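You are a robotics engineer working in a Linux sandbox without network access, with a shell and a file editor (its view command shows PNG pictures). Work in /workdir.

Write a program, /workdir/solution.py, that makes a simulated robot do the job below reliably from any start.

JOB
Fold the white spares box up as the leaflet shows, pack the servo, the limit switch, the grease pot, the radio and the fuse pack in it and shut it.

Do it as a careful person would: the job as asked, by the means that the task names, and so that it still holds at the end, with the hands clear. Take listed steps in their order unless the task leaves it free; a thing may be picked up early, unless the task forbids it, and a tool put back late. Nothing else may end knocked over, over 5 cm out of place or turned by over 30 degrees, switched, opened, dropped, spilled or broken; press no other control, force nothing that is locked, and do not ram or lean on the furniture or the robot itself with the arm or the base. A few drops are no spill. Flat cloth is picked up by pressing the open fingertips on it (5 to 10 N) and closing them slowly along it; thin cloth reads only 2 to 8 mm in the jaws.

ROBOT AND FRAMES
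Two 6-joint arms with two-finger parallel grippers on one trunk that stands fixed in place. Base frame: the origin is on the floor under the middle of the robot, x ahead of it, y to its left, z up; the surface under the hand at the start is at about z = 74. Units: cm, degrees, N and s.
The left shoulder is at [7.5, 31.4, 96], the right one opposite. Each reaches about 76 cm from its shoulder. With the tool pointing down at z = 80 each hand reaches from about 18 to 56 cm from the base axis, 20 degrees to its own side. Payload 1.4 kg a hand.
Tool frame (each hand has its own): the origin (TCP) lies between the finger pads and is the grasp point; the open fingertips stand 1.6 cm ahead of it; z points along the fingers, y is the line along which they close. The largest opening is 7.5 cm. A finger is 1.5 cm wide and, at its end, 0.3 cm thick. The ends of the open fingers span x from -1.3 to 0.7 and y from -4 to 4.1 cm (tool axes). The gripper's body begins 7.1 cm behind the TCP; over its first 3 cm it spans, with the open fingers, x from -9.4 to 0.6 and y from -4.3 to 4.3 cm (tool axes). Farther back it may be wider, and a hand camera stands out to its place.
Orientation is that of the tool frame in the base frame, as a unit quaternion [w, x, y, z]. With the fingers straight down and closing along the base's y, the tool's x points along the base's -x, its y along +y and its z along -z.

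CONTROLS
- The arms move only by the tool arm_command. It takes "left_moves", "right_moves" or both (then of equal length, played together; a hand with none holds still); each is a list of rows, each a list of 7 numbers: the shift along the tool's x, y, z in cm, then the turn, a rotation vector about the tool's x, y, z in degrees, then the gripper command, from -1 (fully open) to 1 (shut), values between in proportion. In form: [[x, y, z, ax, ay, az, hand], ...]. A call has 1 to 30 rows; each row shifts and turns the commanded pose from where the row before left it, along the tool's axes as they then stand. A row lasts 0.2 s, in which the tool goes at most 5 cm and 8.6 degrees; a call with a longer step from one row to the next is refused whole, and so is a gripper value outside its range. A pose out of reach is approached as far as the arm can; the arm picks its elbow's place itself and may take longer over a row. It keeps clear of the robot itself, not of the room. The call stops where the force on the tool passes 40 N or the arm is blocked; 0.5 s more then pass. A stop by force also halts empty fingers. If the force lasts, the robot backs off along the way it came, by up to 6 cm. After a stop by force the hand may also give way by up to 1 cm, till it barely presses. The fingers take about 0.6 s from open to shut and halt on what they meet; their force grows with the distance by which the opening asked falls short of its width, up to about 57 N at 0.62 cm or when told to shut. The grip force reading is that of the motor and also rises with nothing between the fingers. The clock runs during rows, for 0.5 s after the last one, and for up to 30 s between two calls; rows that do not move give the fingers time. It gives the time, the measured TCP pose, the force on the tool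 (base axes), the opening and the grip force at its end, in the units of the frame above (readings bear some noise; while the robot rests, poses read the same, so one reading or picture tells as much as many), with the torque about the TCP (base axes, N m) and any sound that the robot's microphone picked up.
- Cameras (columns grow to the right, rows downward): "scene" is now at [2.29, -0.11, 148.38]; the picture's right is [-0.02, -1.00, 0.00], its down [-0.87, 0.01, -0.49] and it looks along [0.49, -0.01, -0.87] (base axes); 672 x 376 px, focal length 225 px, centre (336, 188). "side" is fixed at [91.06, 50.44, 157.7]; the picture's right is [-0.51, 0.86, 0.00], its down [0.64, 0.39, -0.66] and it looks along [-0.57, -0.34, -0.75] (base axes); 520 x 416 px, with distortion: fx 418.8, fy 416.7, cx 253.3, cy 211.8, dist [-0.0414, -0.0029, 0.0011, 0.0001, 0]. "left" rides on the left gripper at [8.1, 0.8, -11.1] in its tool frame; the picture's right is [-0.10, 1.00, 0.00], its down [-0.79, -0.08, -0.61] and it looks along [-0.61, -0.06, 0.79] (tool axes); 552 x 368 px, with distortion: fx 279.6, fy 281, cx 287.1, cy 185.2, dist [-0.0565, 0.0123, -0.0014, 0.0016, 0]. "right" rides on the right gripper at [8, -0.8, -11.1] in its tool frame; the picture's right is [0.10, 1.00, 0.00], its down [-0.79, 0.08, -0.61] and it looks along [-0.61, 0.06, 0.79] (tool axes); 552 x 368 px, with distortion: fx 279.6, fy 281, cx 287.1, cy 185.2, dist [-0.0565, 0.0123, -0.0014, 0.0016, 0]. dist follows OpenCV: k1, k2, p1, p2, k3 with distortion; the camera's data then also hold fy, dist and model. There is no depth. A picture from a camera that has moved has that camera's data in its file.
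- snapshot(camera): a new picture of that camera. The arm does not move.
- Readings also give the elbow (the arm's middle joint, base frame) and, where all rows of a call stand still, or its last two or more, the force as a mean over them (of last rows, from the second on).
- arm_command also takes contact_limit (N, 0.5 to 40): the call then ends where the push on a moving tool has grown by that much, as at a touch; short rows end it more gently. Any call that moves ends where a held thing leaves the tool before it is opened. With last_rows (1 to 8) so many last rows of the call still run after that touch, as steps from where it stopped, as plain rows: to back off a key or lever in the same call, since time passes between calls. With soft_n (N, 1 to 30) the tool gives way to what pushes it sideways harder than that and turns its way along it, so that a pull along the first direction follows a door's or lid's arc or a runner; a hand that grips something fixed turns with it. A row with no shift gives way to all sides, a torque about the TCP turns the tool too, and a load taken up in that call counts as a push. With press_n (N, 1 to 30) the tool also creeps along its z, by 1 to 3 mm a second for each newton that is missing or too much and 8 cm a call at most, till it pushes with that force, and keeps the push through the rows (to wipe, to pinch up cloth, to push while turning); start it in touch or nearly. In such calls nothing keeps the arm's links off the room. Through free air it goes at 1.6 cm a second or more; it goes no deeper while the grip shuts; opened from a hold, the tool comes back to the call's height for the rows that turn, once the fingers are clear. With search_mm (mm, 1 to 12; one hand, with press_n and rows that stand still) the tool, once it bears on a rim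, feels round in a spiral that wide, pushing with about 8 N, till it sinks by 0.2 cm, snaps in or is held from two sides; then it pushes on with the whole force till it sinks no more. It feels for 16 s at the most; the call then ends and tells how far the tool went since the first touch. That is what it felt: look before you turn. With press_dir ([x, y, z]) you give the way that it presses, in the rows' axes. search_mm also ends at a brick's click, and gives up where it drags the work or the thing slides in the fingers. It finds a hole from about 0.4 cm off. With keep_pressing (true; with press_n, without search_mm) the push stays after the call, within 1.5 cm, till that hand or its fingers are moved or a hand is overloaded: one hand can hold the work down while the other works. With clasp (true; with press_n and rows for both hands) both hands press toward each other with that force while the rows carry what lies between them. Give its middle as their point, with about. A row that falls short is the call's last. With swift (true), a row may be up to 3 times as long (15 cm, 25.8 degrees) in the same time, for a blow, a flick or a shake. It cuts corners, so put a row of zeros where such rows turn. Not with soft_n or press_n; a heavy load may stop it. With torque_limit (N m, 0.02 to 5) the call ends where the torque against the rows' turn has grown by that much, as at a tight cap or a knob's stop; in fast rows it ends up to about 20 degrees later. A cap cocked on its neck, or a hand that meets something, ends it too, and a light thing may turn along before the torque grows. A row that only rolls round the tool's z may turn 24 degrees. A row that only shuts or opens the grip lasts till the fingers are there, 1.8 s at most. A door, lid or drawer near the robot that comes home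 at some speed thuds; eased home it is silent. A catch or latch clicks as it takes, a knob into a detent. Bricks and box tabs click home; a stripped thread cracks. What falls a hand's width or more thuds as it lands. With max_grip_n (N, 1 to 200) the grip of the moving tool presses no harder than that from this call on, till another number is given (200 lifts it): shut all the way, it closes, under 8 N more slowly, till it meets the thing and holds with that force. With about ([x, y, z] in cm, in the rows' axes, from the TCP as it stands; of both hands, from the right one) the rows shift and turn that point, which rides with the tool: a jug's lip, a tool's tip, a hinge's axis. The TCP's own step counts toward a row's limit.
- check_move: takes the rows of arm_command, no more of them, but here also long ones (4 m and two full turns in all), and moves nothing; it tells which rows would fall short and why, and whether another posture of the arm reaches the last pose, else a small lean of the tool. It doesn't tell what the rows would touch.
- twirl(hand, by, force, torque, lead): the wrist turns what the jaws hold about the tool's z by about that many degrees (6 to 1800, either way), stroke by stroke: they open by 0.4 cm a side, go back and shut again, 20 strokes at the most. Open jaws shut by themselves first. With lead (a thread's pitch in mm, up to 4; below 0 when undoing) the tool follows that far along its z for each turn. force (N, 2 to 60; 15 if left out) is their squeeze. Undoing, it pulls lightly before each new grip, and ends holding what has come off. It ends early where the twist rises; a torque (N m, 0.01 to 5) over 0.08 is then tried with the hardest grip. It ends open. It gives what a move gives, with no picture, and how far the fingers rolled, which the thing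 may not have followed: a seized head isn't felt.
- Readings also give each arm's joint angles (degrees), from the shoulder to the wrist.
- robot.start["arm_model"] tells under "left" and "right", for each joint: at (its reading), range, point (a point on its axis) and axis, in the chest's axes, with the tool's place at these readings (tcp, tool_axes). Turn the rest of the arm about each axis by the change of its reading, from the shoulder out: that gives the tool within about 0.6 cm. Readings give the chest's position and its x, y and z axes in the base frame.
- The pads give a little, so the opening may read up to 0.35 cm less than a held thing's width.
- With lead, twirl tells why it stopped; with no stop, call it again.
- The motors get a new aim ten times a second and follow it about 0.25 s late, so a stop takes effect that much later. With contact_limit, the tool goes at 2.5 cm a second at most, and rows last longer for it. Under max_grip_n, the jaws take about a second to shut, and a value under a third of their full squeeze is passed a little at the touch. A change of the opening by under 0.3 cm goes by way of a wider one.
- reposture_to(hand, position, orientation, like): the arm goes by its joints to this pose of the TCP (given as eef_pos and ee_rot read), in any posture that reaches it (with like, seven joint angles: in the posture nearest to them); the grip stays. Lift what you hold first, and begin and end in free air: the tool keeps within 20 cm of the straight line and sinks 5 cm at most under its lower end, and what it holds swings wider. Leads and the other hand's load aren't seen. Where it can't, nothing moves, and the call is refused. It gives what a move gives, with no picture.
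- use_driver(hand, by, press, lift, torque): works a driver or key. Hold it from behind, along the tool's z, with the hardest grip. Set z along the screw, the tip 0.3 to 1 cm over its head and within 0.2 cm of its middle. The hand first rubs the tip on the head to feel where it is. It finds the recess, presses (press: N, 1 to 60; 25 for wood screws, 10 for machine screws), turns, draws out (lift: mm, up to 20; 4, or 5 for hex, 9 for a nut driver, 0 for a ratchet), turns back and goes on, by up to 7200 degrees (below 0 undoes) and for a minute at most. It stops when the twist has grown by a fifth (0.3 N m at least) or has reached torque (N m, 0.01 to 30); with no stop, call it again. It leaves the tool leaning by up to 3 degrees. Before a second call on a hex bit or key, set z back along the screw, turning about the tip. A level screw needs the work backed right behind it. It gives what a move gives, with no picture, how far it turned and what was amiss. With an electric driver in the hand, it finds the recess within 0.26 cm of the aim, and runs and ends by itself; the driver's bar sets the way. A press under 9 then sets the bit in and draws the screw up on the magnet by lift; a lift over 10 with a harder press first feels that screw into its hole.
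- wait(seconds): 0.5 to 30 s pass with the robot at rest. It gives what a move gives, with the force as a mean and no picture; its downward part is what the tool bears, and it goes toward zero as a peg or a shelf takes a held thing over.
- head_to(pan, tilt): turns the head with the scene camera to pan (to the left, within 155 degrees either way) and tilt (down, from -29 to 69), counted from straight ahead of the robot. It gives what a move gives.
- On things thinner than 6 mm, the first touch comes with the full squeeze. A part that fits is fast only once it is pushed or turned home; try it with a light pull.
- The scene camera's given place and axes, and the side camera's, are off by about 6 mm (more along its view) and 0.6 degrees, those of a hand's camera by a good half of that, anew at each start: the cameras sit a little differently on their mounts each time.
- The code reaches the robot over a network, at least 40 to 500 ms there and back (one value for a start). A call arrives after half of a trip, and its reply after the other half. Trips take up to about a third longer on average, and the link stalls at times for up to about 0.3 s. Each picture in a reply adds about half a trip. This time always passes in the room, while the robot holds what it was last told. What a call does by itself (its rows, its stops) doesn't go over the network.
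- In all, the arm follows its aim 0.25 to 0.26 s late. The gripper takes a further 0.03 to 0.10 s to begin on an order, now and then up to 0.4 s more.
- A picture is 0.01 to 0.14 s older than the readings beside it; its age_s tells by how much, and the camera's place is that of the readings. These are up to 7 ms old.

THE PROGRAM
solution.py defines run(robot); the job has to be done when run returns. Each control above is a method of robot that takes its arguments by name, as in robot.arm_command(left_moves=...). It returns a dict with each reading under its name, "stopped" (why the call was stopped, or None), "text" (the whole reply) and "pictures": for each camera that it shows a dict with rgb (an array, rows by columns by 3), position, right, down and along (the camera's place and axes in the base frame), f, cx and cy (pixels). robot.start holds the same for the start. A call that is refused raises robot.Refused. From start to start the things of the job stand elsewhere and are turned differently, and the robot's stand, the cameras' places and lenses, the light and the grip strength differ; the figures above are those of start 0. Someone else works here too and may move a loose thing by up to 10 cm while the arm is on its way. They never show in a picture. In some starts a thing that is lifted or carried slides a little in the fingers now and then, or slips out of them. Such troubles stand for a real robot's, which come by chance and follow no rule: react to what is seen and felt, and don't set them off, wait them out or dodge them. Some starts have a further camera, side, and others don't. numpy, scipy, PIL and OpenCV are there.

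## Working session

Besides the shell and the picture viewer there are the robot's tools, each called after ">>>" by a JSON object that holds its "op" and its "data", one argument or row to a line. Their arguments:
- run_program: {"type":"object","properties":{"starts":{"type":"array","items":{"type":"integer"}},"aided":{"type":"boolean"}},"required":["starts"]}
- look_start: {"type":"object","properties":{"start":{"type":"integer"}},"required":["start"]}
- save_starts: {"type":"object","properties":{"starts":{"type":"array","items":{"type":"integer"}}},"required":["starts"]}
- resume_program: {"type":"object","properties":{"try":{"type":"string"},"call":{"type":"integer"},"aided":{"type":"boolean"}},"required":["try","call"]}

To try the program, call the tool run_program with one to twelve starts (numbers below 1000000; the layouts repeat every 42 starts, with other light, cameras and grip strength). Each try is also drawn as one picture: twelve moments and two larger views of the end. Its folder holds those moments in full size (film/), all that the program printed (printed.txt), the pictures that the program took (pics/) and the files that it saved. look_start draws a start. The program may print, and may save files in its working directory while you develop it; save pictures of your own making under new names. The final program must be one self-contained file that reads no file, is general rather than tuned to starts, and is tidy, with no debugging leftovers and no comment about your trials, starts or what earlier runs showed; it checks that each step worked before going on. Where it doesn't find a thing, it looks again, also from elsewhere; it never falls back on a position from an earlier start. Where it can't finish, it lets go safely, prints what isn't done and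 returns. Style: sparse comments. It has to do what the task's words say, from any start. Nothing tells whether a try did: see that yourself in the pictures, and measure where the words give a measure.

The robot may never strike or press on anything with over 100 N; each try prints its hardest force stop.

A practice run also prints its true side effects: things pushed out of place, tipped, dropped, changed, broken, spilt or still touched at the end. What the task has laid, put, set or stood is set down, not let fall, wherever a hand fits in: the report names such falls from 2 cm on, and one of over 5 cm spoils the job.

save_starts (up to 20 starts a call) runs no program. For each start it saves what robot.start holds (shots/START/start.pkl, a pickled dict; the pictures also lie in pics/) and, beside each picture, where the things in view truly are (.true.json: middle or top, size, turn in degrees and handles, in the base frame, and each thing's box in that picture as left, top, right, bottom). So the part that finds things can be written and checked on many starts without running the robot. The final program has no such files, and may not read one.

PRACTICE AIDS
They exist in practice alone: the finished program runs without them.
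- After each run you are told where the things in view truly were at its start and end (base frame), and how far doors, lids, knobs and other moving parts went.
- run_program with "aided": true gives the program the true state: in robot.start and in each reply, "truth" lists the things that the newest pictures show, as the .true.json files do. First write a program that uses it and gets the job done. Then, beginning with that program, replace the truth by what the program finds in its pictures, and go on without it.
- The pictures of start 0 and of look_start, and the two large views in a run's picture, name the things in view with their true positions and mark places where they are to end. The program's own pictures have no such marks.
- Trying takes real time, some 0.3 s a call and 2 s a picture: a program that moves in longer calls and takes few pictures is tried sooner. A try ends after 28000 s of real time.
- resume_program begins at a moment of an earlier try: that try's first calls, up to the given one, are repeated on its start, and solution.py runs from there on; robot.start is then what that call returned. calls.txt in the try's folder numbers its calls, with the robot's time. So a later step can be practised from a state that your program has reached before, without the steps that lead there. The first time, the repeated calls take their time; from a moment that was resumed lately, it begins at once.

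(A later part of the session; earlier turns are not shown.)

```bash
cd /workdir; cat src/folds.py; cat exp/h.py
```

```text
LEVEL = -2.5  # the roll that puts one fingertip on the card and the other on the table
SPOTS = {'side': (-6, 0, 6), 'wing': (-2, 0, 2), 'flap': (-4, 0, 4), 'roll': (-2, 0, 2), 'fron': (-3, 0, 3)}


def crease_frames(name, angles):
    """Hinge frames at the places along a flap where a hand may work."""
    return [hinge_frame(name, angles) @ shift(0, y + {'wing+': 1.2, 'wing-': -1.2}.get(name, 0), 0) for y in SPOTS[name[:4]]]


def about_crease(H, degrees):
    """The turn that folds the panel of this hinge frame on by so many degrees."""
    return turn_about(apply(H, (0, 0, CARD / 2)), -H[:3, 1] * degrees)


def jaw_pose(frame, inner, outer, y, side, pitch):
    """The pose and opening that put the two fingertips at these (x, z) of a frame."""
    (a, b), (c, d) = inner, outer
    return hand_pose(frame, ((a + c) / 2, y, (b + d) / 2), side, bearing(d - b, c - a), pitch), float(np.hypot(c - a, d - b))


def rolled(way, anchor, roll, width):
    """The hand's pose in the box frame with one fingertip on the card, anchor cm inside the crease."""
    return hand_pose(way.H, (-anchor, 0, CARD), way.side, roll, way.pitch, at=TIP - vec(0, way.side * width / 2, 0))


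def tip_loads(way, outer):
    """The push of each fingertip, when the one outside the flap bears this share."""
    return vec(1 - outer, outer)[::way.side] * 26


def sweeping_ways(name, angles):
    """One fingertip bears on the card inside a flap, while the hand rolls about it and the other one lifts the flap."""
    length, angle = panel_length(name), np.clip(angles[name], 0, 90)
    outer = length * cos(angle) + 0.4 + 0.7 * sin(angle)
    anchor = 1.25 if name == 'roll' else min(7.4 - outer, length + 1.3)
    tops = (43,) if name == 'roll' else (29,) if angle < 8 else (42, 33) if angle < 50 else (35,)
    ways = []
    for H, side, pitch, top in itertools.product(crease_frames(name, angles), (1, -1), (-12, 0, 12, 24), tops):
        way = Way(abs(pitch) / (5 if angle < 8 else 12) + (tops[0] - top) / 4, [], 6.0, family(name), apply(H, (-anchor, 0, 0)),
                  H=H, side=side, pitch=pitch, top=top, anchor=anchor, span=anchor + outer, length=length, angle=angle)
        start = rolled(way, anchor, 0, way.span)
        way.poses = np.array([shift(0, 0, length * sin(angle) + 2) @ start, start, rolled(way, anchor, top / 2, way.span - 1),
                              rolled(way, anchor, top, 4)])
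        ways.append(way)
    return ways


def ear_ways(name, angles, most):
    H, angle = hinge_frame(name, angles), angles[name]
    up, out = H[:3, 1] * np.sign(H[2, 1]), H[:3, 0] * cos(angle) + H[:3, 2] * sin(angle)
    F = pose(np.array([np.cross(out, up), out, up]).T, apply(H, (0, 0, CARD / 2)))
    ways = []
    for side, pitch in itertools.product((1, -1), (-15, 0, 12, 24, 33)):
        grip = hand_pose(F, (0, 3.2, 0.5), side, 0, pitch)
        poses = [grip, shift(0, 0, 3) @ grip] + [about_crease(H, t - angle) @ grip for t in np.linspace(angle, most, 6)]
        ways.append(Way(abs(pitch) / 12, poses, 2.5, [name, PANELS[name][0]], H=H))
    return ways


def drawing_ways(angles, move):
    """The hand takes a wall that stands, or else bears on the floor with both fingertips."""
    ways = []
    for name in standing_walls(angles):
        for H, side, pitch in itertools.product(crease_frames(name, angles), (1, -1), (-12, 0, 12, 24, 33)):
            T = about_crease(H, angles[name] - 90) @ hand_pose(H, (0, 0, 2.8), side, 0, pitch)
            lifted = [shift(0, 0, 3) @ T, move @ shift(0, 0, 4.5) @ T]
            ways.append(Way(abs(pitch) / 12, [T, move @ T] + lifted, 3.0, family(name), fixed=[0, 2]))
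    for u, v, twist, pitch in itertools.product((-4, 0, 4), (1, 5), range(0, 360, 30), (0, 15, 28)) if not ways else ():
        T = hand_pose(np.eye(4), (u, v, CARD), 1, 0, pitch, twist)
        ways.append(Way(pitch / 12 + abs(u) / 4, [T, move @ T, shift(0, 0, 3) @ T], 7.5, fixed=[0, 2]))
    return ways


def holding_ways(arm, end='front'):
    """Shut jaws bear on the floor, leaning away from that end of the box."""
    H = hinge_frame(end)
    ways = []
    for x, y, side, pitch in itertools.product((-14, -15.5), (-3, 0, 3), (1, -1), (0, 14, 26)):
        T = hand_pose(H, (x, y, CARD), side, 26, pitch)
        ways.append(Way(pitch / 12 + abs(y) / 6 + (x + 16) / 2, [T, shift(0, 0, 7) @ T], 0.0, only=arm, bears=T[:3, 3]))
    return ways


def carried(grip, front, lean):
    """Where a hand that holds the upright roll-over goes, to raise the front wall and lean the roll-over inward."""
    inner = NAMES.index('inner')
    return panel_poses({'front': front, 'roll': 90 + lean - front})[inner] @ inv(panel_poses({'roll': 90})[inner]) @ grip


def lifting_ways(arm, angles):
    ways = []
    for H, side, pitch in itertools.product(crease_frames('roll', {}), (1, -1), (-12, 0, 12, 24)):
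        poses = [hand_pose(H, tip, side, 0, pitch) for tip in ((2.5, 0, 0.4), (2.5, 0, 3.5), (0, 0, 2.7))]
        poses += [shift(0, 0, up) @ carried(poses[2], front, 0) for front, up in ((50, 0), (100, 0), (100, 4))]
        ways.append(Way(abs(pitch) / 12, poses, 3.0, family('front'), H[:3, 3], only=arm, H=H, side=side, pitch=pitch))
    return ways


def tucking_tips():
    """The (x, z) of the fingertip that folds the roll-over down, and of the one that backs the front wall."""
    tips = [((8, 6.9), (9, 6.9)), ((0, 6.9), (6, 3)), ((-2.9, 6.8), (2.8, 2.7)), ((-3.2, 6.5), (0.9, 3.3))]
    for a in range(79, 172, 7):
        x, z = -0.2 - 3.3 * sin(a), 5.4 + 3.3 * cos(a)
        tips.append(((x, z), (0.6 if a < 120 else 0.35, np.clip(z - 0.5, 2.2, 3.2))))
    return tips + [((-0.95, 2.7), (0.2, 2.7))]


def tucking_ways(arm):
    """The jaws fold the roll-over down near one end; then the hand leans along the wall and its body bears on the top."""
    H = hinge_frame('front')
    ways = []
    for side, pitch in itertools.product((1, -1), (-24, -12, 0, 12, 24)):
        path = [jaw_pose(H, *tips, 4.5 * side, side, pitch) for tips in tucking_tips()]
        seat = hand_pose(H, (-0.35, 4.5 * side, 3.3), side, 0, -30)
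        poses = [path[k][0] for k in (0, 1, 2, 3, 8, -1)] + [seat, shift(0, 0, 3) @ path[0][0], shift(0, 0, 5) @ seat]
        ways.append(Way(abs(pitch) / 12, poses, 4.2, NAMES, only=arm, path=path, seat=seat))
    return ways


class Folder(Planner):
    def height(self):
        """A height over the table that clears the box and the parts."""
        return max(4.0, 2 + footprint(self.angles)[:, 2].max())

    def hover(self, arm, goal, width):
        """Takes a hand to the goal over the top of the box, after taking the other one out of the way."""
        other = self.other(arm)
        if apart(other.goal, self.rest_pose(other))[0] > 5 and not other.busy:
            self.park(other)
        self.travel({arm: goal}, self.height(), width)

    def approach(self, arm, goal, above, width, **options):
        self.hover(arm, shift(0, 0, above) @ goal, width)
        self.go(arm, goal, speed=4, **options)
        self.settle(arm)

    def lift_off(self, arm, cm):
        """Takes the load off a hand that bears down, and raises it."""
        rows = self.track(arm, [shift(0, 0, 0.02 * arm.load.sum()) @ arm.goal], 10, rest=2, load=(0, 0))
        arm.load = np.zeros(2)
        self.play({arm: rows + self.track(arm, [shift(0, 0, cm + 0.5) @ arm.goal], 10)[1:]}, max_grip_n=200)

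    def slide_box(self, goal):
        """Draws the box over the table, as far toward the goal as one hand reaches."""
        for share in (1, 0.6, 0.3):
            end = blend(self.B, goal, share)
            ways = drawing_ways(self.angles, inv(self.B) @ end)
            way = self.best([w for w in ways if w.clear(self.angles)])
            if way:
                break
        else:
            raise Trouble('the box could not be moved')
        arm, start = way.arm, self.B @ way.poses[0]
        if way.touches:
            self.approach(arm, start, 3, 3.0)
            self.jaws(arm, 0, rest=4, max_grip_n=200)
        else:
            self.approach(arm, shift(0, 0, 0.4) @ start, 1.5, OPEN)
            self.press(arm, (4, 4), 0.4)
        touch, move = arm.now, end @ inv(self.B)
        self.go(arm, move @ arm.goal, speed=5)
        miss = (move @ touch - arm.now)[:3, 3]
        self.go(arm, shift(miss[0], miss[1], 0) @ arm.goal, speed=3)
        moved = arm.now @ inv(touch) @ self.B
        self.B = planar(*moved[:2, 3], yaw_of(moved), TABLE)
        if way.touches:
            self.let_go(arm)
        else:
            arm.goal = shift(*(arm.now[:2, 3] - arm.goal[:2, 3]), 0) @ arm.goal
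            self.lift_off(arm, 5)
        self.look(arm, slide=2.5)

    def set_down(self, way):
        """Puts the fingertips on either side of a flap's edge and bears down. Tells whether that went well."""
        arm, flat = way.arm, way.angle < 8
        start = self.B @ rolled(way, way.anchor, LEVEL, way.span)
        self.approach(arm, shift(0, 0, 0.45) @ start, way.length * sin(way.angle) + 1.2, way.span)
        if flat:
            self.press(arm, (4.5, 4.5), 0.45)
            self.go(arm, (arm.goal @ shift(0, -0.55 * way.side, 0), way.span - 1.2), rest=3, max_grip_n=20)
            way.anchor = np.clip(arm.width - way.length * cos(way.angle), way.anchor - 0.7, way.anchor)
        stopped = self.press(arm, tip_loads(way, 0.4 * flat), 0.45 * (not flat))
        way.sunk = way.level = (self.B @ rolled(way, way.anchor, LEVEL, arm.width) - arm.goal)[2, 3]
        way.origin = 0.0
        way.origin = self.inside(way) - way.anchor
        return not stopped

    def inside(self, way):
        """How far inside the crease the inner fingertip stands."""
        return -apply(inv(self.B @ way.H) @ way.arm.now, TIP - vec(0, way.side * way.arm.width / 2, 0))[0] - way.origin

    def roll_to(self, way, roll, width, jaws=None, pull=0.3, **options):
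        """Rolls the hand about its inner fingertip, and keeps that one's push up."""
        way.sunk += 0.7 * self.sinking(way.arm)
        way.roll = roll
        goal = shift(0, 0, -way.sunk) @ self.B @ rolled(way, way.anchor + pull, roll, width)
        options.setdefault('load', tip_loads(way, 0))
        return self.go(way.arm, goal, speed=2.5, width=jaws or width, **options)

    def prise(self, way):
        """Rolls the hand while its jaws pinch the edge of a flap that lies flat."""
        arm = way.arm
        jaws = arm.width - 1.2
        stopped = self.roll_to(way, LEVEL, arm.width - 0.1, jaws, 0, load=arm.load, rest=2, max_grip_n=14)
        for roll in np.linspace(LEVEL, way.top, int(way.top / 6) + 2)[1:]:
            if stopped or arm.squeeze < 1.5:
                break
            stopped = self.roll_to(way, roll, arm.width, jaws, 0.1, max_grip_n=14 if roll < 19 else 11)
        return not stopped

    def roll_up(self, way, most):
        """Rolls the hand while its jaws press on a raised flap's edge; lays the flap over once the edge has slid up the pad."""
        arm = way.arm
        for roll in np.linspace(LEVEL, way.top, 5):
            steep = np.degrees(np.arcsin(min(sin(way.angle) + way.anchor / way.length * sin(roll - LEVEL), sin(79))))
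            width = way.anchor * cos(roll) + way.length * cos(steep)
            jaws = max(width - 1.2, way.anchor * cos(roll) + 0.85)
            if self.roll_to(way, roll, width, jaws if roll == LEVEL or jaws < arm.opening - 0.32 else arm.opening,
                            rest=4 * (roll == LEVEL), max_grip_n=12 if steep > 52 else 8.5):
                return False
        inside = self.inside(way)
        if arm.width - inside * cos(roll) > way.length * cos(64) or inside < 2.6:
            return True
        radius = min(0.75 * way.length, inside * sin(way.top))
        for angle in np.arange(roll + 85, most + 12, 12).clip(0, most):
            turned = about_crease(np.eye(4), angle)
            tip, edge = (apply(turned, (r, 0, z))[[0, 2]] + (inside, -CARD) for r, z in ((radius, 0), (way.length, CARD)))
            if edge @ tip < 0:
                break
            if self.roll_to(way, bearing(tip[1], tip[0]), np.linalg.norm(tip), pull=0.8, max_grip_n=30):
                return False
        return True

    def sweep(self, way, most):
        """Works a flap up as far as one placing of the hand allows, and keeps it there so that the fold sets."""
        arm = way.arm
        if self.set_down(way) and (self.prise(way) if way.angle < 8 else self.roll_up(way, most)):
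            self.take(self.robot.wait(seconds=5))
            span = min(way.anchor + way.length + 0.3, OPEN)
            steps = ((way.roll, arm.width + 0.5, way.sunk - 0.1), (way.roll / 2, span, way.level - 0.15), (4, span, way.level - 0.3))
            self.go(arm, *[(shift(0, 0, -sunk) @ self.B @ rolled(way, way.anchor, r, w), w) for r, w, sunk in steps],
                    speed=7, load=arm.load / 2)
        else:
            self.jaws(arm, min(arm.width + 2, OPEN), max_grip_n=200)
        self.lift_off(arm, way.length + 1)

    def stand_up(self, way, length, angle, rise=0.0):
        """Takes a half raised flap between the jaws, which set it upright as they shut."""
        arm, H = way.arm, self.B @ way.H
        depth = min(length * sin(angle) - 0.25, 2.4)
        low = length * sin(angle) + CARD / 2 - depth
        ends = length * cos(angle), low * cos(angle) / sin(angle)
        outer = max(ends) + (0.7 if angle < 45 else 1.3)
        inner = min(ends) - 1.3 if angle > 30 else -0.5
        self.approach(arm, hand_pose(H, ((outer + inner) / 2, 0, low), way.side, 0, way.pitch), depth + 1, outer - inner)
        self.jaws(arm, 0, rest=3, max_grip_n=9)
        tips = [((length - depth / sin(a) / 2) * cos(a), 0, (length + rise) * sin(a) + CARD / 2 - depth)
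                for a in np.linspace(angle, 90, 5)[1:]]
        self.go(arm, *[hand_pose(H, tip, way.side, 0, way.pitch) for tip in tips], speed=2.5, max_grip_n=22)
        self.jaws(arm, 0, rest=2, max_grip_n=200)
        return arm.squeeze > 10 and 0.1 < arm.width < 0.4

    def bend(self, arm, H, start, most, end, dwell):
        """Turns the held flap about its crease to most, lets the fold set, comes back to end and lets go."""
        H, held = self.B @ H, arm.goal

        def arc(a, b):
            return [about_crease(H, t - start) @ held for t in np.linspace(a, b, int(abs(b - a) / 7) + 2)[1:]]

        self.go(arm, *arc(start, most), speed=7)
        if dwell:
            self.take(self.robot.wait(seconds=dwell))
        self.go(arm, *arc(most, end), speed=7)
        self.let_go(arm)

    def fold_ear(self, name, most, dwell, later=()):
        way = self.choose(ear_ways(name, self.angles, most), later=later)
        self.approach(way.arm, self.B @ way.poses[0], 3, 3.0)
        self.jaws(way.arm, 0, rest=4, max_grip_n=200)
        self.bend(way.arm, way.H, self.angles[name], most, 0.58 * most, dwell)
        return self.look(way.arm, changed={name: (-10, 120)}, slide=2.5)

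    def raise_flap(self, name, most, enough):
        """Folds up a flap that lies on the table, till it rests at enough degrees."""
        for _ in range(8):
            if self.angles[name] >= enough:
                return
            way = self.choose(sweeping_ways(name, self.angles), later=[sweeping_ways(name, {**self.angles, name: 75})])
            self.sweep(way, most)
            self.look(way.arm, changed={name: (0, 105)})
        raise Trouble(f'the {name} did not fold up')

    def prise_roll(self, later=()):
        way = self.choose(sweeping_ways('roll', self.angles), later=later)
        self.sweep(way, 0)
        self.look(way.arm, changed={'roll': (0, 50)})

    def let_go(self, arm, width=2.5, rise=4.5):
        self.jaws(arm, width, rest=2)
        self.go(arm, shift(0, 0, rise) @ arm.goal)

    def front_arm(self):
        return self.arms[int(self.B[1, 1] > 0)]

    def hold_down(self, way, force=14):
        self.approach(way.arm, shift(0, 0, 0.4) @ self.B @ way.poses[0], 1.5, 0.0)
        self.press(way.arm, (force / 2, force / 2), 0.4)
        way.arm.busy = True

    def release(self, arm):
        self.lift_off(arm, 7)
        arm.busy = False

    def lift_front(self, way):
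        """Sets the roll-over upright and draws the front wall up by it."""
        arm = way.arm
        if self.stand_up(way, panel_length('roll'), self.angles['roll'], 0.5):
            grip = inv(self.B) @ arm.goal
            for part in ((0, 25, 50), (50, 75, 100)):
                self.go(arm, *[self.B @ carried(grip, a, 0) for a in np.linspace(part[0], part[-1], 6)[1:]], speed=5)
            self.take(self.robot.wait(seconds=4))
        self.let_go(arm, 4.0, 4)
        self.look(arm, changed={'front': (0, 80), 'roll': (0, 80)})

    def tuck_roll(self, way):
        """Folds the roll-over down over the ears and presses its tabs into their slots. Tells whether they clicked."""
        arm, path = way.arm, [(self.B @ T, width) for T, width in way.path]
        self.heard = ''
        self.approach(arm, path[0][0], 2, path[0][1])
        self.go(arm, *path[1:4], speed=4, max_grip_n=200)
        self.settle(arm)
        for goal in path[4:]:
            self.go(arm, goal, speed=3)
            for _ in range(4):
                if max(arm.force[2], arm.squeeze) < 19:
                    break
                self.take(self.robot.wait(seconds=3))
        self.go(arm, (self.B @ way.seat, 1.2), speed=5)
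        self.settle(arm)
        self.jaws(arm, 0, rest=6, max_grip_n=10)
        down = [float(x) for x in -arm.read[2, :3]]
        for _ in range(3):
            clicked = 'click' in self.heard
            self.go(arm, rest=24, press_n=30, press_dir=down)
            arm.start_afresh()
            if clicked:
                break
        self.let_go(arm, 3.0, 7)
        if 'click' in self.heard:
            self.angles.update({'front': 90, 'roll': 180, 'side+': 89, 'side-': 89, 'front ear+': 90, 'front ear-': 90})
        return 'click' in self.heard


import pickle, json, time, os
np.set_printoptions(precision=2, suppress=True, linewidth=200)
SHORT={'lid flap':'flap','back wall':'back','front wall':'front','inner wall':'inner','wall top':'top','left side':'side-','right side':'side+','left back ear':'back ear-','right back ear':'back ear+','left front ear':'front ear-','right front ear':'front ear+','left lid wing':'wing-','right lid wing':'wing+','lid':'lid'}
_log=open('log.txt','w')
_t0=time.time()
def print(*a):
    _log.write(' '.join(str(x) for x in a).replace('np.float64','')+'\n'); _log.flush()
class Spy:
    def __init__(s,robot): s._r=robot; s.start=robot.start; s.Refused=robot.Refused; s.calls=0; s.T={}; s.last=robot.start; s.eat(robot.start)
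    def eat(s,r):
        s.last=r; s.fresh=set(); s.time=r.get('time',getattr(s,'__dict__').get('time',0))
        for t in r.get('truth') or []:
            n=t['name']
            if n=='white spares box': s.T['box']=(t['centre'],t['yaw'],t['tilt']); s.fresh.add('box')
            elif n.startswith('white spares box ') and 'now' in t: s.T[SHORT[n[17:]]]=t['now']; s.fresh.add(SHORT[n[17:]])
            else: s.T[n]=t
        if 'top' in s.T and 'inner' in s.T:
            s.T['roll']=s.T['top']+s.T['inner']
            if {'top','inner'}&s.fresh: s.fresh.add('roll')
    def __getattr__(s,n):
        f=getattr(s._r,n)
        def call(**k):
            r=f(**k); s.calls+=1; s.eat(r)
            if n=='arm_command':
                short=[l for l in r['text'].split('\n') if l.startswith(('left hand','right hand'))]
                odd=[l for l in r['text'].split('\n') if 'sound' in l.lower() or 'click' in l.lower() or 'thud' in l.lower() or 'heard' in l.lower()]
                if odd: print('   ♪',s.calls,odd)
                if r['stopped'] or short: print('   !!',s.calls,str(r['stopped'])[:110],short and short[0][:200])
            return r
        return call
def _note(self,arm):
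    return ','.join(f"{self.robot.T.get(n,-99):.0f}" for n in self.watch)+f"/{arm.squeeze:.0f}/{arm.width:.2f}/{arm.force[2]:.0f}"
Bench.note=_note; Bench.watch=()
def tv(j,*names): return ','.join(f"{j.robot.T.get(n,-99):.0f}"+('' if n in j.robot.fresh else '?') for n in names or j.watch)
def report(j,tag='',fit=None):
    T=j.robot.T; s=f"[{j.robot.calls} {time.time()-_t0:.0f}r] {tag} B=({j.B[0,3]:.1f},{j.B[1,3]:.1f},{yaw_of(j.B):.1f})"
    if 'box' in T: s+=f" true({T['box'][0][0]},{T['box'][0][1]},{T['box'][1]:.0f}"+(f" z{T['box'][0][2]} tilt{T['box'][2]})" if T['box'][2] else ')')
    s+=' '+' '.join(f"{n}={a:.0f}/{tv(j,n)}" for n,a in j.angles.items() if abs(a)>2 or abs(T.get(n,0))>2)
    print(s+(f' share {fit.share():.2f}' if fit else ''))
def save(j,tag):
    d={k:v for k,v in j.__dict__.items() if k not in('robot','arms')}
    pickle.dump((d,[{**a.__dict__,'chain':a.chain.__dict__} for a in j.arms],j.robot.T),open(f'ck_{tag}.pkl','wb')); print('checkpoint',tag,'call',j.robot.calls)
def restore(cls,robot,path,calls=0):
    d,arms,T=pickle.load(open('/workdir/'+path,'rb')); j=cls.__new__(cls); j.heard=''; j.__dict__.update(d); j.robot=Spy(robot); j.robot.calls=calls; j.arms=[]
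    for a in arms: x=Arm.__new__(Arm); x.load=np.zeros(2); x.unsure=True; x.__dict__.update(a); x.chain=Chain.__new__(Chain); x.chain.__dict__.update(a['chain']); j.arms.append(x)
    j.robot.T={**T,**j.robot.T}; return j
def snap(j,*cams):
    for c in cams: j.robot.snapshot(camera=c)
ITEMS=['servo','limit switch','grease pot','radio','fuse pack']
def cheat(j):
    j.loose={n:planar(*j.robot.T[n]['centre'][:2],j.robot.T[n]['yaw'],TABLE) for n in ITEMS if n in j.robot.T}; j.claim_space()
    for a in j.arms: a.busy=False
def _seen(j,views,changed,slide):
    pickle.dump(dict(views=[(v.picture.__dict__,v.doubt) for v in views],B=j.B,angles=j.angles,changed=changed,slide=slide,T=dict(j.robot.T),fresh=set(j.robot.fresh)),open(f'look_{j.robot.calls:03d}.pkl','wb'))
Bench.seen=_seen
class Stop(Exception): pass
def check(j,tag,fit):
    report(j,tag,fit); T=j.robot.T
    bad=[n for n,a in j.angles.items() if n in j.robot.fresh and abs(a-T[n])>9]
    if bad or fit.share()<0.5: raise Stop(str(bad))
def guarded(f):
    def run(robot):
        try: f(robot)
        except (Stop,Trouble) as e: print('STOP',type(e).__name__,e)
    return run

def sync(j):
    """after a resume: take the state from the truth"""
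    for a in j.arms:
        a.update(j.robot.last); d=apart(a.aim,a.read); print('aim-read',a.hand,np.array(d))
        if d[0]>1.5 or d[1]>3: a.start_afresh()
    fresh=set()
    for c in ('scene','left','right'): j.robot.snapshot(camera=c); fresh|=j.robot.fresh
    T=j.robot.T; j.angles={n:float(T.get(n,0)) if n in fresh else j.angles.get(n,0.0) for n in HINGES}
    j.B=planar(T['box'][0][0]-0.9,T['box'][0][1],T['box'][1],TABLE)
    j.look(slide=2.5)
_look=Bench.look
def _look2(j,*a,**k):
    f=_look(j,*a,**k); report(j,'look '+' '.join(x.hand for x in a)+' '+','.join(k.get('changed') or ()),f); return f
Bench.look=_look2

KNOWN=('time','left_','right_','chest','head pan','left joints','right joints')
def sounds(j): return [l for l in j.robot.last['text'].split('\n') if not l.startswith(KNOWN)]
import sys
_trace=open('trace.txt','w')
_take=Rig.take
def _take2(j,reply):
    before=[a.read for a in j.arms]; widths=[a.width for a in j.arms]
    _take(j,reply)
    f=sys._getframe(1); names=[]
    while f and len(names)<2:
        if f.f_code.co_name not in ('play','go','jaws','<lambda>','run'): names.append(f.f_code.co_name)
        f=f.f_back
    s=f"{j.robot.calls} {'<'.join(names)[:22]:22s} {tv(j)}"
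    for a,b,w in zip(j.arms,before,widths):
        if apart(a.read,b)[0]>0.02 or abs(a.width-w)>0.02 or abs(a.force[2])>7:
            F=getattr(j,'frame',None); F=(j.B if j.B is not None else np.eye(4))@(np.eye(4) if F is None else F)
            p=apply(inv(F)@a.now,TIP); e=p-apply(inv(F)@a.goal,TIP)
            s+=f" |{a.hand[0]} p{p[0]:.1f},{p[1]:.1f},{p[2]:.2f} e{e[0]:.1f},{e[1]:.1f},{e[2]:.1f} w{a.width:.2f} g{a.squeeze:.0f} F"+','.join(f'{x:.0f}' for x in a.force@F[:3,:3])
    _trace.write(s+(' STOP' if reply.get('stopped') else '')+' '+(reply.get('heard') or '')+'\n'); _trace.flush()
    return reply
Rig.take=_take2

def truly(j,n):
    t=j.robot.T.get(n)
    if not t: return ''
    p=apply(inv(j.B),t['centre']); return f"true {t['centre']} yaw {t['yaw']} tilt {t.get('tilt')} box({p[0]:.1f},{p[1]:.1f})"
_close=Packer.close_look
def _close2(j,arm,name,P):
    m,Q=sight_part(j.picture(arm),name,P[:3,3],12,0.15)
    print(f"[{j.robot.calls}] close {arm.hand} {name} merit {m:.2f} ({Q[0,3]:.1f},{Q[1,3]:.1f},{yaw_of(Q):.0f}) exp ({P[0,3]:.1f},{P[1,3]:.1f},{yaw_of(P):.0f})",truly(j,name))
    return Q if m>0.55 else None
Packer.close_look=_close2
```

```bash
cd /workdir; cat src/items.py; cat exp/e34.py; cat b2 lg show; ls runs | tail -12; ls runs/064_start13 | head -30; tail -20 runs/064_start13/log.txt
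```

```text
HOLD = np.array([(-7.3, -6.8), (7.3, 7.7)])  # the part of the floor that the wings and the flap leave free


def picking_ways(name, P, square=True):
    """Grips on a part that lies at P in the box frame. Square ones are fit for carrying it."""
    ways = []
    for twist, pitch in itertools.product(range(0, 360, 15), (-15, 0, 12, 24, 33, 41, 45, 50)):
        across = abs(sin(twist)) > 0.7 or name == 'grease pot'
        skew = 0 if name == 'grease pot' else abs(wrap(twist, 90))
        if square and (skew or pitch > 41) or name == 'radio' and abs(sin(twist)) < 0.4:
            continue
        grip = hand_pose(np.eye(4), (0, 0, 1.05 + 0.4 * (pitch > 45)), 1, 0, pitch, twist, at=vec(0.1, 0, 0.9 + 0.7 * (pitch > 45)))
        span = PARTS[name][2][int(across)]
        cost = abs(pitch) / 12 + skew / 8 + 2 * (across == (name == 'limit switch'))
        ways.append(Way(cost, [shift(0, 0, 3.5) @ P @ grip, P @ grip], OPEN if skew else min(span + 2.2, OPEN), [name],
                        grip=grip, span=span, kind=(pitch, across)))
    return ways


def packing_ways(name, pick, packed, angles, end):
    """Places on the floor for a part in this grip. The pot goes in the middle, the others in the corners at that end."""
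    ways, width = [], round(pick.span + 0.6, 1)
    cloud, finger = hand_cloud(width)
    middle = shift(0, 0.4 + 0.9 * end, 0)
    for yaw in range(0, 360, 30 if name == 'grease pot' else 90):
        turned = planar(0, 0, yaw, CARD)
        rim = apply(turned, outline(name))
        low, high = HOLD - (rim[:, :2].min(0), rim[:, :2].max(0))
        grid = np.array(list(itertools.product(*np.linspace(low, high, 21).T)))
        places = np.array([shift(u, v, 0) @ turned for u, v in grid])
        gap = gap_to(packed, spread(places, np.r_[outline(name), outline(name) / 2, apply(pick.grip, cloud[finger])]))
        if name == 'grease pot':
            cost = 1.5 * np.linalg.norm(grid - middle[:2, 3], axis=1)
        else:
            cost = 1.5 * (high[0] - np.abs(grid[:, 0]) + np.abs(grid[:, 1] - (high if end > 0 else low)[1]))
        cost += 8 * np.maximum(0.7 - gap, 0)
        tried = (Way(pick.cost + cost[i], [places[i] @ pick.grip, shift(0, 0, 7.5) @ places[i] @ pick.grip], width,
                     only=pick.arm, margin=0.3, pick=pick, place=places[i]) for i in np.argsort(cost)[:120] if gap[i] > 0.15)
        ways += itertools.islice((way for way in tried if way.clear(angles)), 2)
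    return ways


def stowed(name, P):
    """Whether a part at this pose of the box frame lies inside, out of the way of the wings and the flap."""
    body = apply(P, outline(name) * (*np.divide(PARTS[name][0][:2], PARTS[name][2]), 1))
    return (np.abs(body[:, :2] - (0, 0.5)) < (7.9, 8.2)).all()


class Packer(Folder):
    def __init__(self, robot):
        super().__init__(robot)
        self.packed = {}

    def overviews(self):
        """Pictures of the table, from the head and then from the hands."""
        self.park()
        yield self.picture()
        for k, arm in itertools.product(range(4), self.arms):
            x, y = (self.B[:2, 3], (40, 30 * arm.side), (55, 20 * arm.side), (50, 50 * arm.side))[k]
            heading = bearing(y - arm.chain.points[0, 1], x - arm.chain.points[0, 0])
            goal = hand_pose(np.eye(4), (x, y, TABLE + 18), 1, 0, 30, heading + 90)
            if arm.room(goal[None])[0] > 3:
                self.travel({arm: goal}, 12, OPEN)
                yield self.picture(arm)
                self.park(arm)

    def spot(self, name, wrong=()):
        """Searches the table and the box for a part, but not at the wrong places."""
        areas = [(apply(self.B, middle), reach) for middle, reach in (((0, 0, 0), 60), ((0, 0, CARD), 12), ((0, 22, CARD), 14))]
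        for picture in self.overviews():
            merit, P = max((sight_part(picture, name, *area, 0.3, wrong) for area in areas), key=lambda found: found[0])
            if merit > 0.52:
                return P
        raise Trouble(f'the {name} was not found')

    def close_look(self, arm, name, P):
        merit, P = sight_part(self.picture(arm), name, P[:3, 3], 12, 0.15)
        return P if merit > 0.55 else None

    def picks(self, name, square=True):
        """The grips on a part that are in reach, the best of each kind for each arm."""
        ways = [w for w in picking_ways(name, inv(self.B) @ self.loose[name], square) if w.clearance(self.angles) > 0.5]
        table = self.costs(ways, self.B[None], 3 if square else 0.5)[0]
        found = {}
        for j, k in zip(*np.unravel_index(np.argsort(table, None), table.shape)):
            if np.isfinite(table[j, k]) and (k, ways[j].kind) not in found:
                found[k, ways[j].kind] = Way(**{**vars(ways[j]), 'arm': self.arms[k], 'cost': table[j, k]})
        return list(found.values())

    def grasp(self, name, pick):
        """Looks at the part from just above it and shuts the jaws on it. Tells whether they hold it."""
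        arm, P = pick.arm, self.loose.pop(name)
        self.hover(arm, shift(0, 0, 3.5) @ P @ pick.grip, pick.width)
        seen = self.close_look(arm, name, P)
        if seen is None:
            return False
        turn = 0 if name == 'grease pot' else wrap(yaw_of(seen) - yaw_of(P), 180)
        self.loose[name] = seen = planar(*seen[:2, 3], yaw_of(P) + turn, P[2, 3])
        if apart(seen, P)[0] > 1.5 or abs(turn) > 12:
            return False
        self.go(arm, shift(0, 0, 2.2) @ seen @ pick.grip, speed=5)
        self.settle(arm, 0.2)
        if not self.go(arm, seen @ pick.grip, speed=4):
            self.settle(arm, 0.2)
            self.jaws(arm, 0, rest=6, max_grip_n=30)
            if arm.width > 1.4:
                return True
        self.let_go(arm, pick.width)
        return False

    def free_move(self, arm, name):
        """A short move for a held part, to a free place within easy reach."""
        P, rim = self.loose[name], apply(self.B, footprint(self.angles))

        def fitness(move):
            path = spread(np.array([shift(*s * move) @ P for s in (0.25, 0.5, 0.75, 1)]), outline(name))
            free = min(self.part_gap(path, [name]).min(), np.linalg.norm(path[:, ::2, None] - rim, axis=-1).min(),
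                       path[..., 0].min() - self.edge, path[..., 1].min() - self.bounds[0][1] + 5)
            free = min(free, Way(0, [inv(self.B) @ shift(*move) @ arm.goal], OPEN).clearance(self.angles))
            radius = np.linalg.norm((P[:3, 3] + move - arm.chain.points[0])[:2])
            return 20 * min(free, 1) + 2 * min(free, 4) + min(arm.room((shift(*move) @ arm.goal)[None])[0], 3) - abs(radius - 42)

        return max((r * vec(cos(a), sin(a), 0) for r in (2, 4, 8, 12) for a in range(0, 360, 20)), key=fitness)

    def draw_nearer(self, name):
        """Shifts a part that no square grip reaches."""
        picks = self.picks(name, False)
        if not picks:
            raise Trouble(f'the {name} is out of reach')
        arm = picks[0].arm
        if self.grasp(name, picks[0]):
            move, start = self.free_move(arm, name), arm.goal
            self.go(arm, *[shift(*(s * move + (0, 0, up))) @ start for s, up in ((0.15, 0.8), (1, 0.8), (1, 0))], speed=5, rest=2)
            self.let_go(arm, min(arm.width + 2, OPEN), 3.5)
            self.look(arm)
            self.note_part(name, self.close_look(arm, name, shift(*move) @ self.loose[name]))

    def note_part(self, name, P):
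        """Counts a part that was seen at P as packed or loose."""
        self.loose.pop(name, None)
        if P is not None and stowed(name, inv(self.B) @ P):
            self.packed[name] = inv(self.B) @ P
        elif P is not None:
            self.loose[name] = P

    def lower_in(self, way):
        """Lowers a held part to its place on the floor. Tells whether it got there."""
        arm, goal = way.arm, self.B @ way.poses[0]
        self.go(arm, shift(0, 0, 5.8) @ goal, speed=6)
        self.settle(arm, 0.2)
        for above in (2.8, 1.2, -0.1):
            if self.go(arm, shift(0, 0, above) @ goal, speed=4) or arm.width < 1.4:
                return False
            if arm.force[2] > 12:
                return (arm.now - goal)[2, 3] < 1.3
            if above > 2:
                self.settle(arm, 0.15)
        return True

    def take_stock(self, picture, reach):
        """Updates where the packed parts lie. Returns those that the picture shows."""
        sightings = {name: sight_part(picture, name, (self.B @ P)[:3, 3], reach, 0.2) for name, P in self.packed.items()}
        seen = {name: inv(self.B) @ P for name, (merit, P) in sightings.items() if merit > 0.8}
        self.packed.update(seen)
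        return seen

    def stow(self, name, way):
        """Carries the held part into the box and sets it down."""
        arm = way.arm
        del self.loose[name]
        for attempt in range(4):
            self.travel({arm: self.B @ way.poses[1]}, self.height() + 0.6)
            if arm.width < 1.4:
                break
            self.take_stock(self.look(arm).views[0].picture, 8)
            better = self.best(self.places_for(name, way.pick)) or way
            if apart(better.place, way.place)[0] > 0.8 or apart(better.place, way.place)[1] > 1:
                way = better
                self.travel({arm: self.B @ way.poses[1]}, self.height() + 0.6)
            if self.lower_in(way):
                break
        if arm.width > 1.4:
            self.jaws(arm, arm.width + 1.0, rest=3)
        self.go(arm, shift(0, 0, 7) @ arm.goal, speed=6)
        self.jaws(arm, OPEN, rest=2, max_grip_n=200)
        self.look(arm)
        self.note_part(name, self.close_look(arm, name, self.B @ way.place))

    def places_for(self, name, pick):
        end = -1 if pick.arm is self.front_arm() else 1
        if name != 'grease pot' and sum(end * T[1, 3] > 2.5 for T in self.packed.values()) > 1:
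            end = -end
        return packing_ways(name, pick, self.packed, self.angles, end)

    def packing_way(self, name):
        """The best way to pick a part up and put it in, or None."""
        ways = [way for pick in self.picks(name) for way in self.places_for(name, pick)]
        goal = self.better_place([ways]) if ways and not self.best(ways) else None
        if goal is not None:
            self.slide_box(goal)
        return self.best(ways)

    def pack(self, name):
        wrong = []
        for _ in range(8):
            if name not in self.loose:
                self.note_part(name, self.spot(name, wrong))
            if name in self.packed:
                return
            before, way = self.loose[name], self.packing_way(name)
            if not way:
                self.draw_nearer(name)
            elif self.grasp(name, way.pick):
                self.stow(name, way)
            elif name not in self.loose:
                wrong.append(before[:2, 3])
            if name in self.packed:
                return
        raise Trouble(f'the {name} could not be packed')
@guarded
def run(robot):
    j=restore(Packer,robot,'runs/060_start13/ck_hoisted.pkl',783); L,R=j.arms; j.packed={}; j.loose={}
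    for a in j.arms: a.update(j.robot.last)
    j.let_go(R,3.0); R.busy=False; j.watch=('back',)
    j.park(); j.look()
    for n in PARTS: j.loose[n]=j.spot(n)
    j.claim_space()
    for n in PARTS:
        j.pack(n); print('packed',n,j.packed[n][:2,3])
    j.park(); j.look(); save(j,'packed'); snap(j,'side')
#!/bin/bash
cd /workdir; ./b src/{base,model,track,scene,motion,calib,bench,parts,plan,folds}.py $(ls src/lid.py src/items.py src/job.py 2>/dev/null) exp/h.py "$@"
#!/bin/bash
# latest log without the box-body angles
d=${1:-$(ls -d /workdir/runs/* | sort | tail -1)}; echo $d
sed -E 's/(front|roll|side[+-]|(front|back) ear[+-])=[-0-9]+\/[-0-9]+\?? //g' $d/log.txt | cut -c1-${W:-330}; grep -A30 Traceback $d/printed.txt | tail -12
#!/usr/bin/env python3
import sys,glob,os
sys.path.insert(0,'/workdir')
from mont import *
d=sorted(glob.glob('/workdir/runs/*'),key=lambda x:int(os.path.basename(x).split('_')[0]))[-1]
a=sys.argv[1:]
if a and a[0].startswith('runs'): d='/workdir/'+a.pop(0)
print(d)
if os.path.exists(d+'/log.txt') and '-q' not in a: print(open(d+'/log.txt').read())
p=open(d+'/printed.txt').read()
if p.strip() and '-q' not in a: print(p[-1500:])
f=[x for x in sorted(glob.glob(d+'/pics/*.png')) if '/000_' not in x]
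a=[x for x in a if x!='-q']
if a: f=eval('f'+a[0])
if f: mont([Image.open(x).rotate(0 if 'side' in x or 'scene' in x else 180) for x in f],3 if len(f)<=9 else 4,'/workdir/v/a.png',labels=[x[-14:] for x in f],scale=0.9 if len(f)<=9 else 0.7)
056_start22
056_start33
056_start39
056_start7
057_start13
058_start13
059_start13
060_start13
061_start13
062_start13
063_start13
064_start13
calls.txt
ck_packed.pkl
film
film.png
log.txt
look_787.pkl
look_808.pkl
look_818.pkl
look_828.pkl
look_838.pkl
look_848.pkl
look_858.pkl
look_871.pkl
look_882.pkl
look_893.pkl
look_903.pkl
look_907.pkl
pics
printed.txt
solution.py
trace.txt
[838 97r] look right  B=(37.0,0.9,-20.3) true(38.0,0.5,-21) front=89/90 roll=182/179 back=13/16 flap=90/90? side+=93/90 front ear+=90/90? back ear+=86/87 wing+=88/86? side-=89/89 front ear-=90/90 back ear-=93/92 wing-=84/86? share 0.78
[839] close right limit switch merit 1.21 (31.1,-1.2,68) exp (30.7,-1.3,70) true [32.4, -1.7, 75.2] yaw -111.0 tilt 0 box(-3.4,-4.0)
packed limit switch [-4.79 -4.02]
[841] close right grease pot merit 1.79 (26.3,-25.5,100) exp (26.4,-25.3,105) true [27.3, -25.6, 75.2] yaw -82.0 tilt 0 box(0.2,-28.2)
[848 125r] look right  B=(37.1,0.8,-20.4) true(38.0,0.5,-21) front=89/90 roll=179/179 back=13/16 flap=90/90? side+=92/90 front ear+=90/90? back ear+=86/87 wing+=88/86? side-=88/89 front ear-=90/90? back ear-=93/92 wing-=84/86? share 0.86
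[858 139r] look right  B=(37.1,0.9,-20.4) true(38.0,0.5,-21) front=89/90 roll=179/179 back=13/16 flap=90/90? side+=92/90 front ear+=90/90? back ear+=86/87 wing+=88/86? side-=88/89 front ear-=90/90? back ear-=93/92 wing-=84/86? share 0.88
[859] close right grease pot merit 1.11 (37.0,1.7,4) exp (36.8,1.5,10) true [37.8, 1.2, 75.5] yaw -176.0 tilt 0 box(0.5,0.5)
packed grease pot [-0.4   0.71]
[862] close left radio merit 1.49 (26.9,49.2,60) exp (27.3,49.1,60) true [28.4, 48.6, 75.0] yaw -118.0 tilt 0 box(-24.8,41.7)
[871 166r] look left  B=(37.0,0.7,-20.9) true(38.0,0.5,-21) front=89/90? roll=178/179 back=13/16 flap=90/90? side+=91/90 front ear+=90/90? back ear+=86/87 wing+=87/86? side-=89/89 front ear-=90/90 back ear-=92/92 wing-=85/86 share 0.81
[882 183r] look left  B=(37.2,0.8,-20.1) true(38.0,0.6,-21) front=89/90 roll=179/179 back=13/16 flap=90/90? side+=91/90 front ear+=90/90? back ear+=86/82 wing+=87/86 side-=87/89 front ear-=90/90? back ear-=93/92 wing-=86/86? share 0.78
[883] close left radio merit 1.14 (42.1,4.9,160) exp (42.0,4.8,-20) true [42.2, 4.8, 75.3] yaw 160.0 tilt 0 box(3.3,5.5)
packed radio [3.13 5.51]
[885] close left fuse pack merit 1.32 (48.7,38.4,168) exp (48.9,38.3,165) true [50.3, 38.0, 75.1] yaw 169.0 tilt 0 box(-0.5,39.4)
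[893 207r] look left  B=(37.3,0.7,-20.1) true(38.0,0.6,-21) front=89/90 roll=179/179 back=13/16 flap=90/90? side+=91/90 front ear+=90/90? back ear+=84/82 wing+=87/86? side-=88/89 front ear-=90/90 back ear-=92/92 wing-=85/86? share 0.80
[903 221r] look left  B=(37.3,0.7,-20.0) true(38.0,0.6,-21) front=89/90 roll=179/179 back=13/16 flap=90/90? side+=90/90 front ear+=90/90? back ear+=84/82 wing+=87/86? side-=88/89 front ear-=90/90 back ear-=92/92 wing-=85/86? share 0.79
[904] close left fuse pack merit 1.35 (34.4,7.0,72) exp (34.4,7.1,70) true [35.3, 6.9, 75.4] yaw 70.0 tilt 0 box(-4.0,5.1)
packed fuse pack [-4.87  4.92]
[907 229r] look   B=(37.1,0.8,-20.0) true(38.0,0.6,-21) front=89/90? roll=179/179? back=14/16? flap=90/90? side+=91/90? front ear+=90/90? back ear+=83/82? wing+=87/86? side-=88/89? front ear-=90/90? back ear-=93/92? wing-=85/86? share 0.88
checkpoint packed call 907
```

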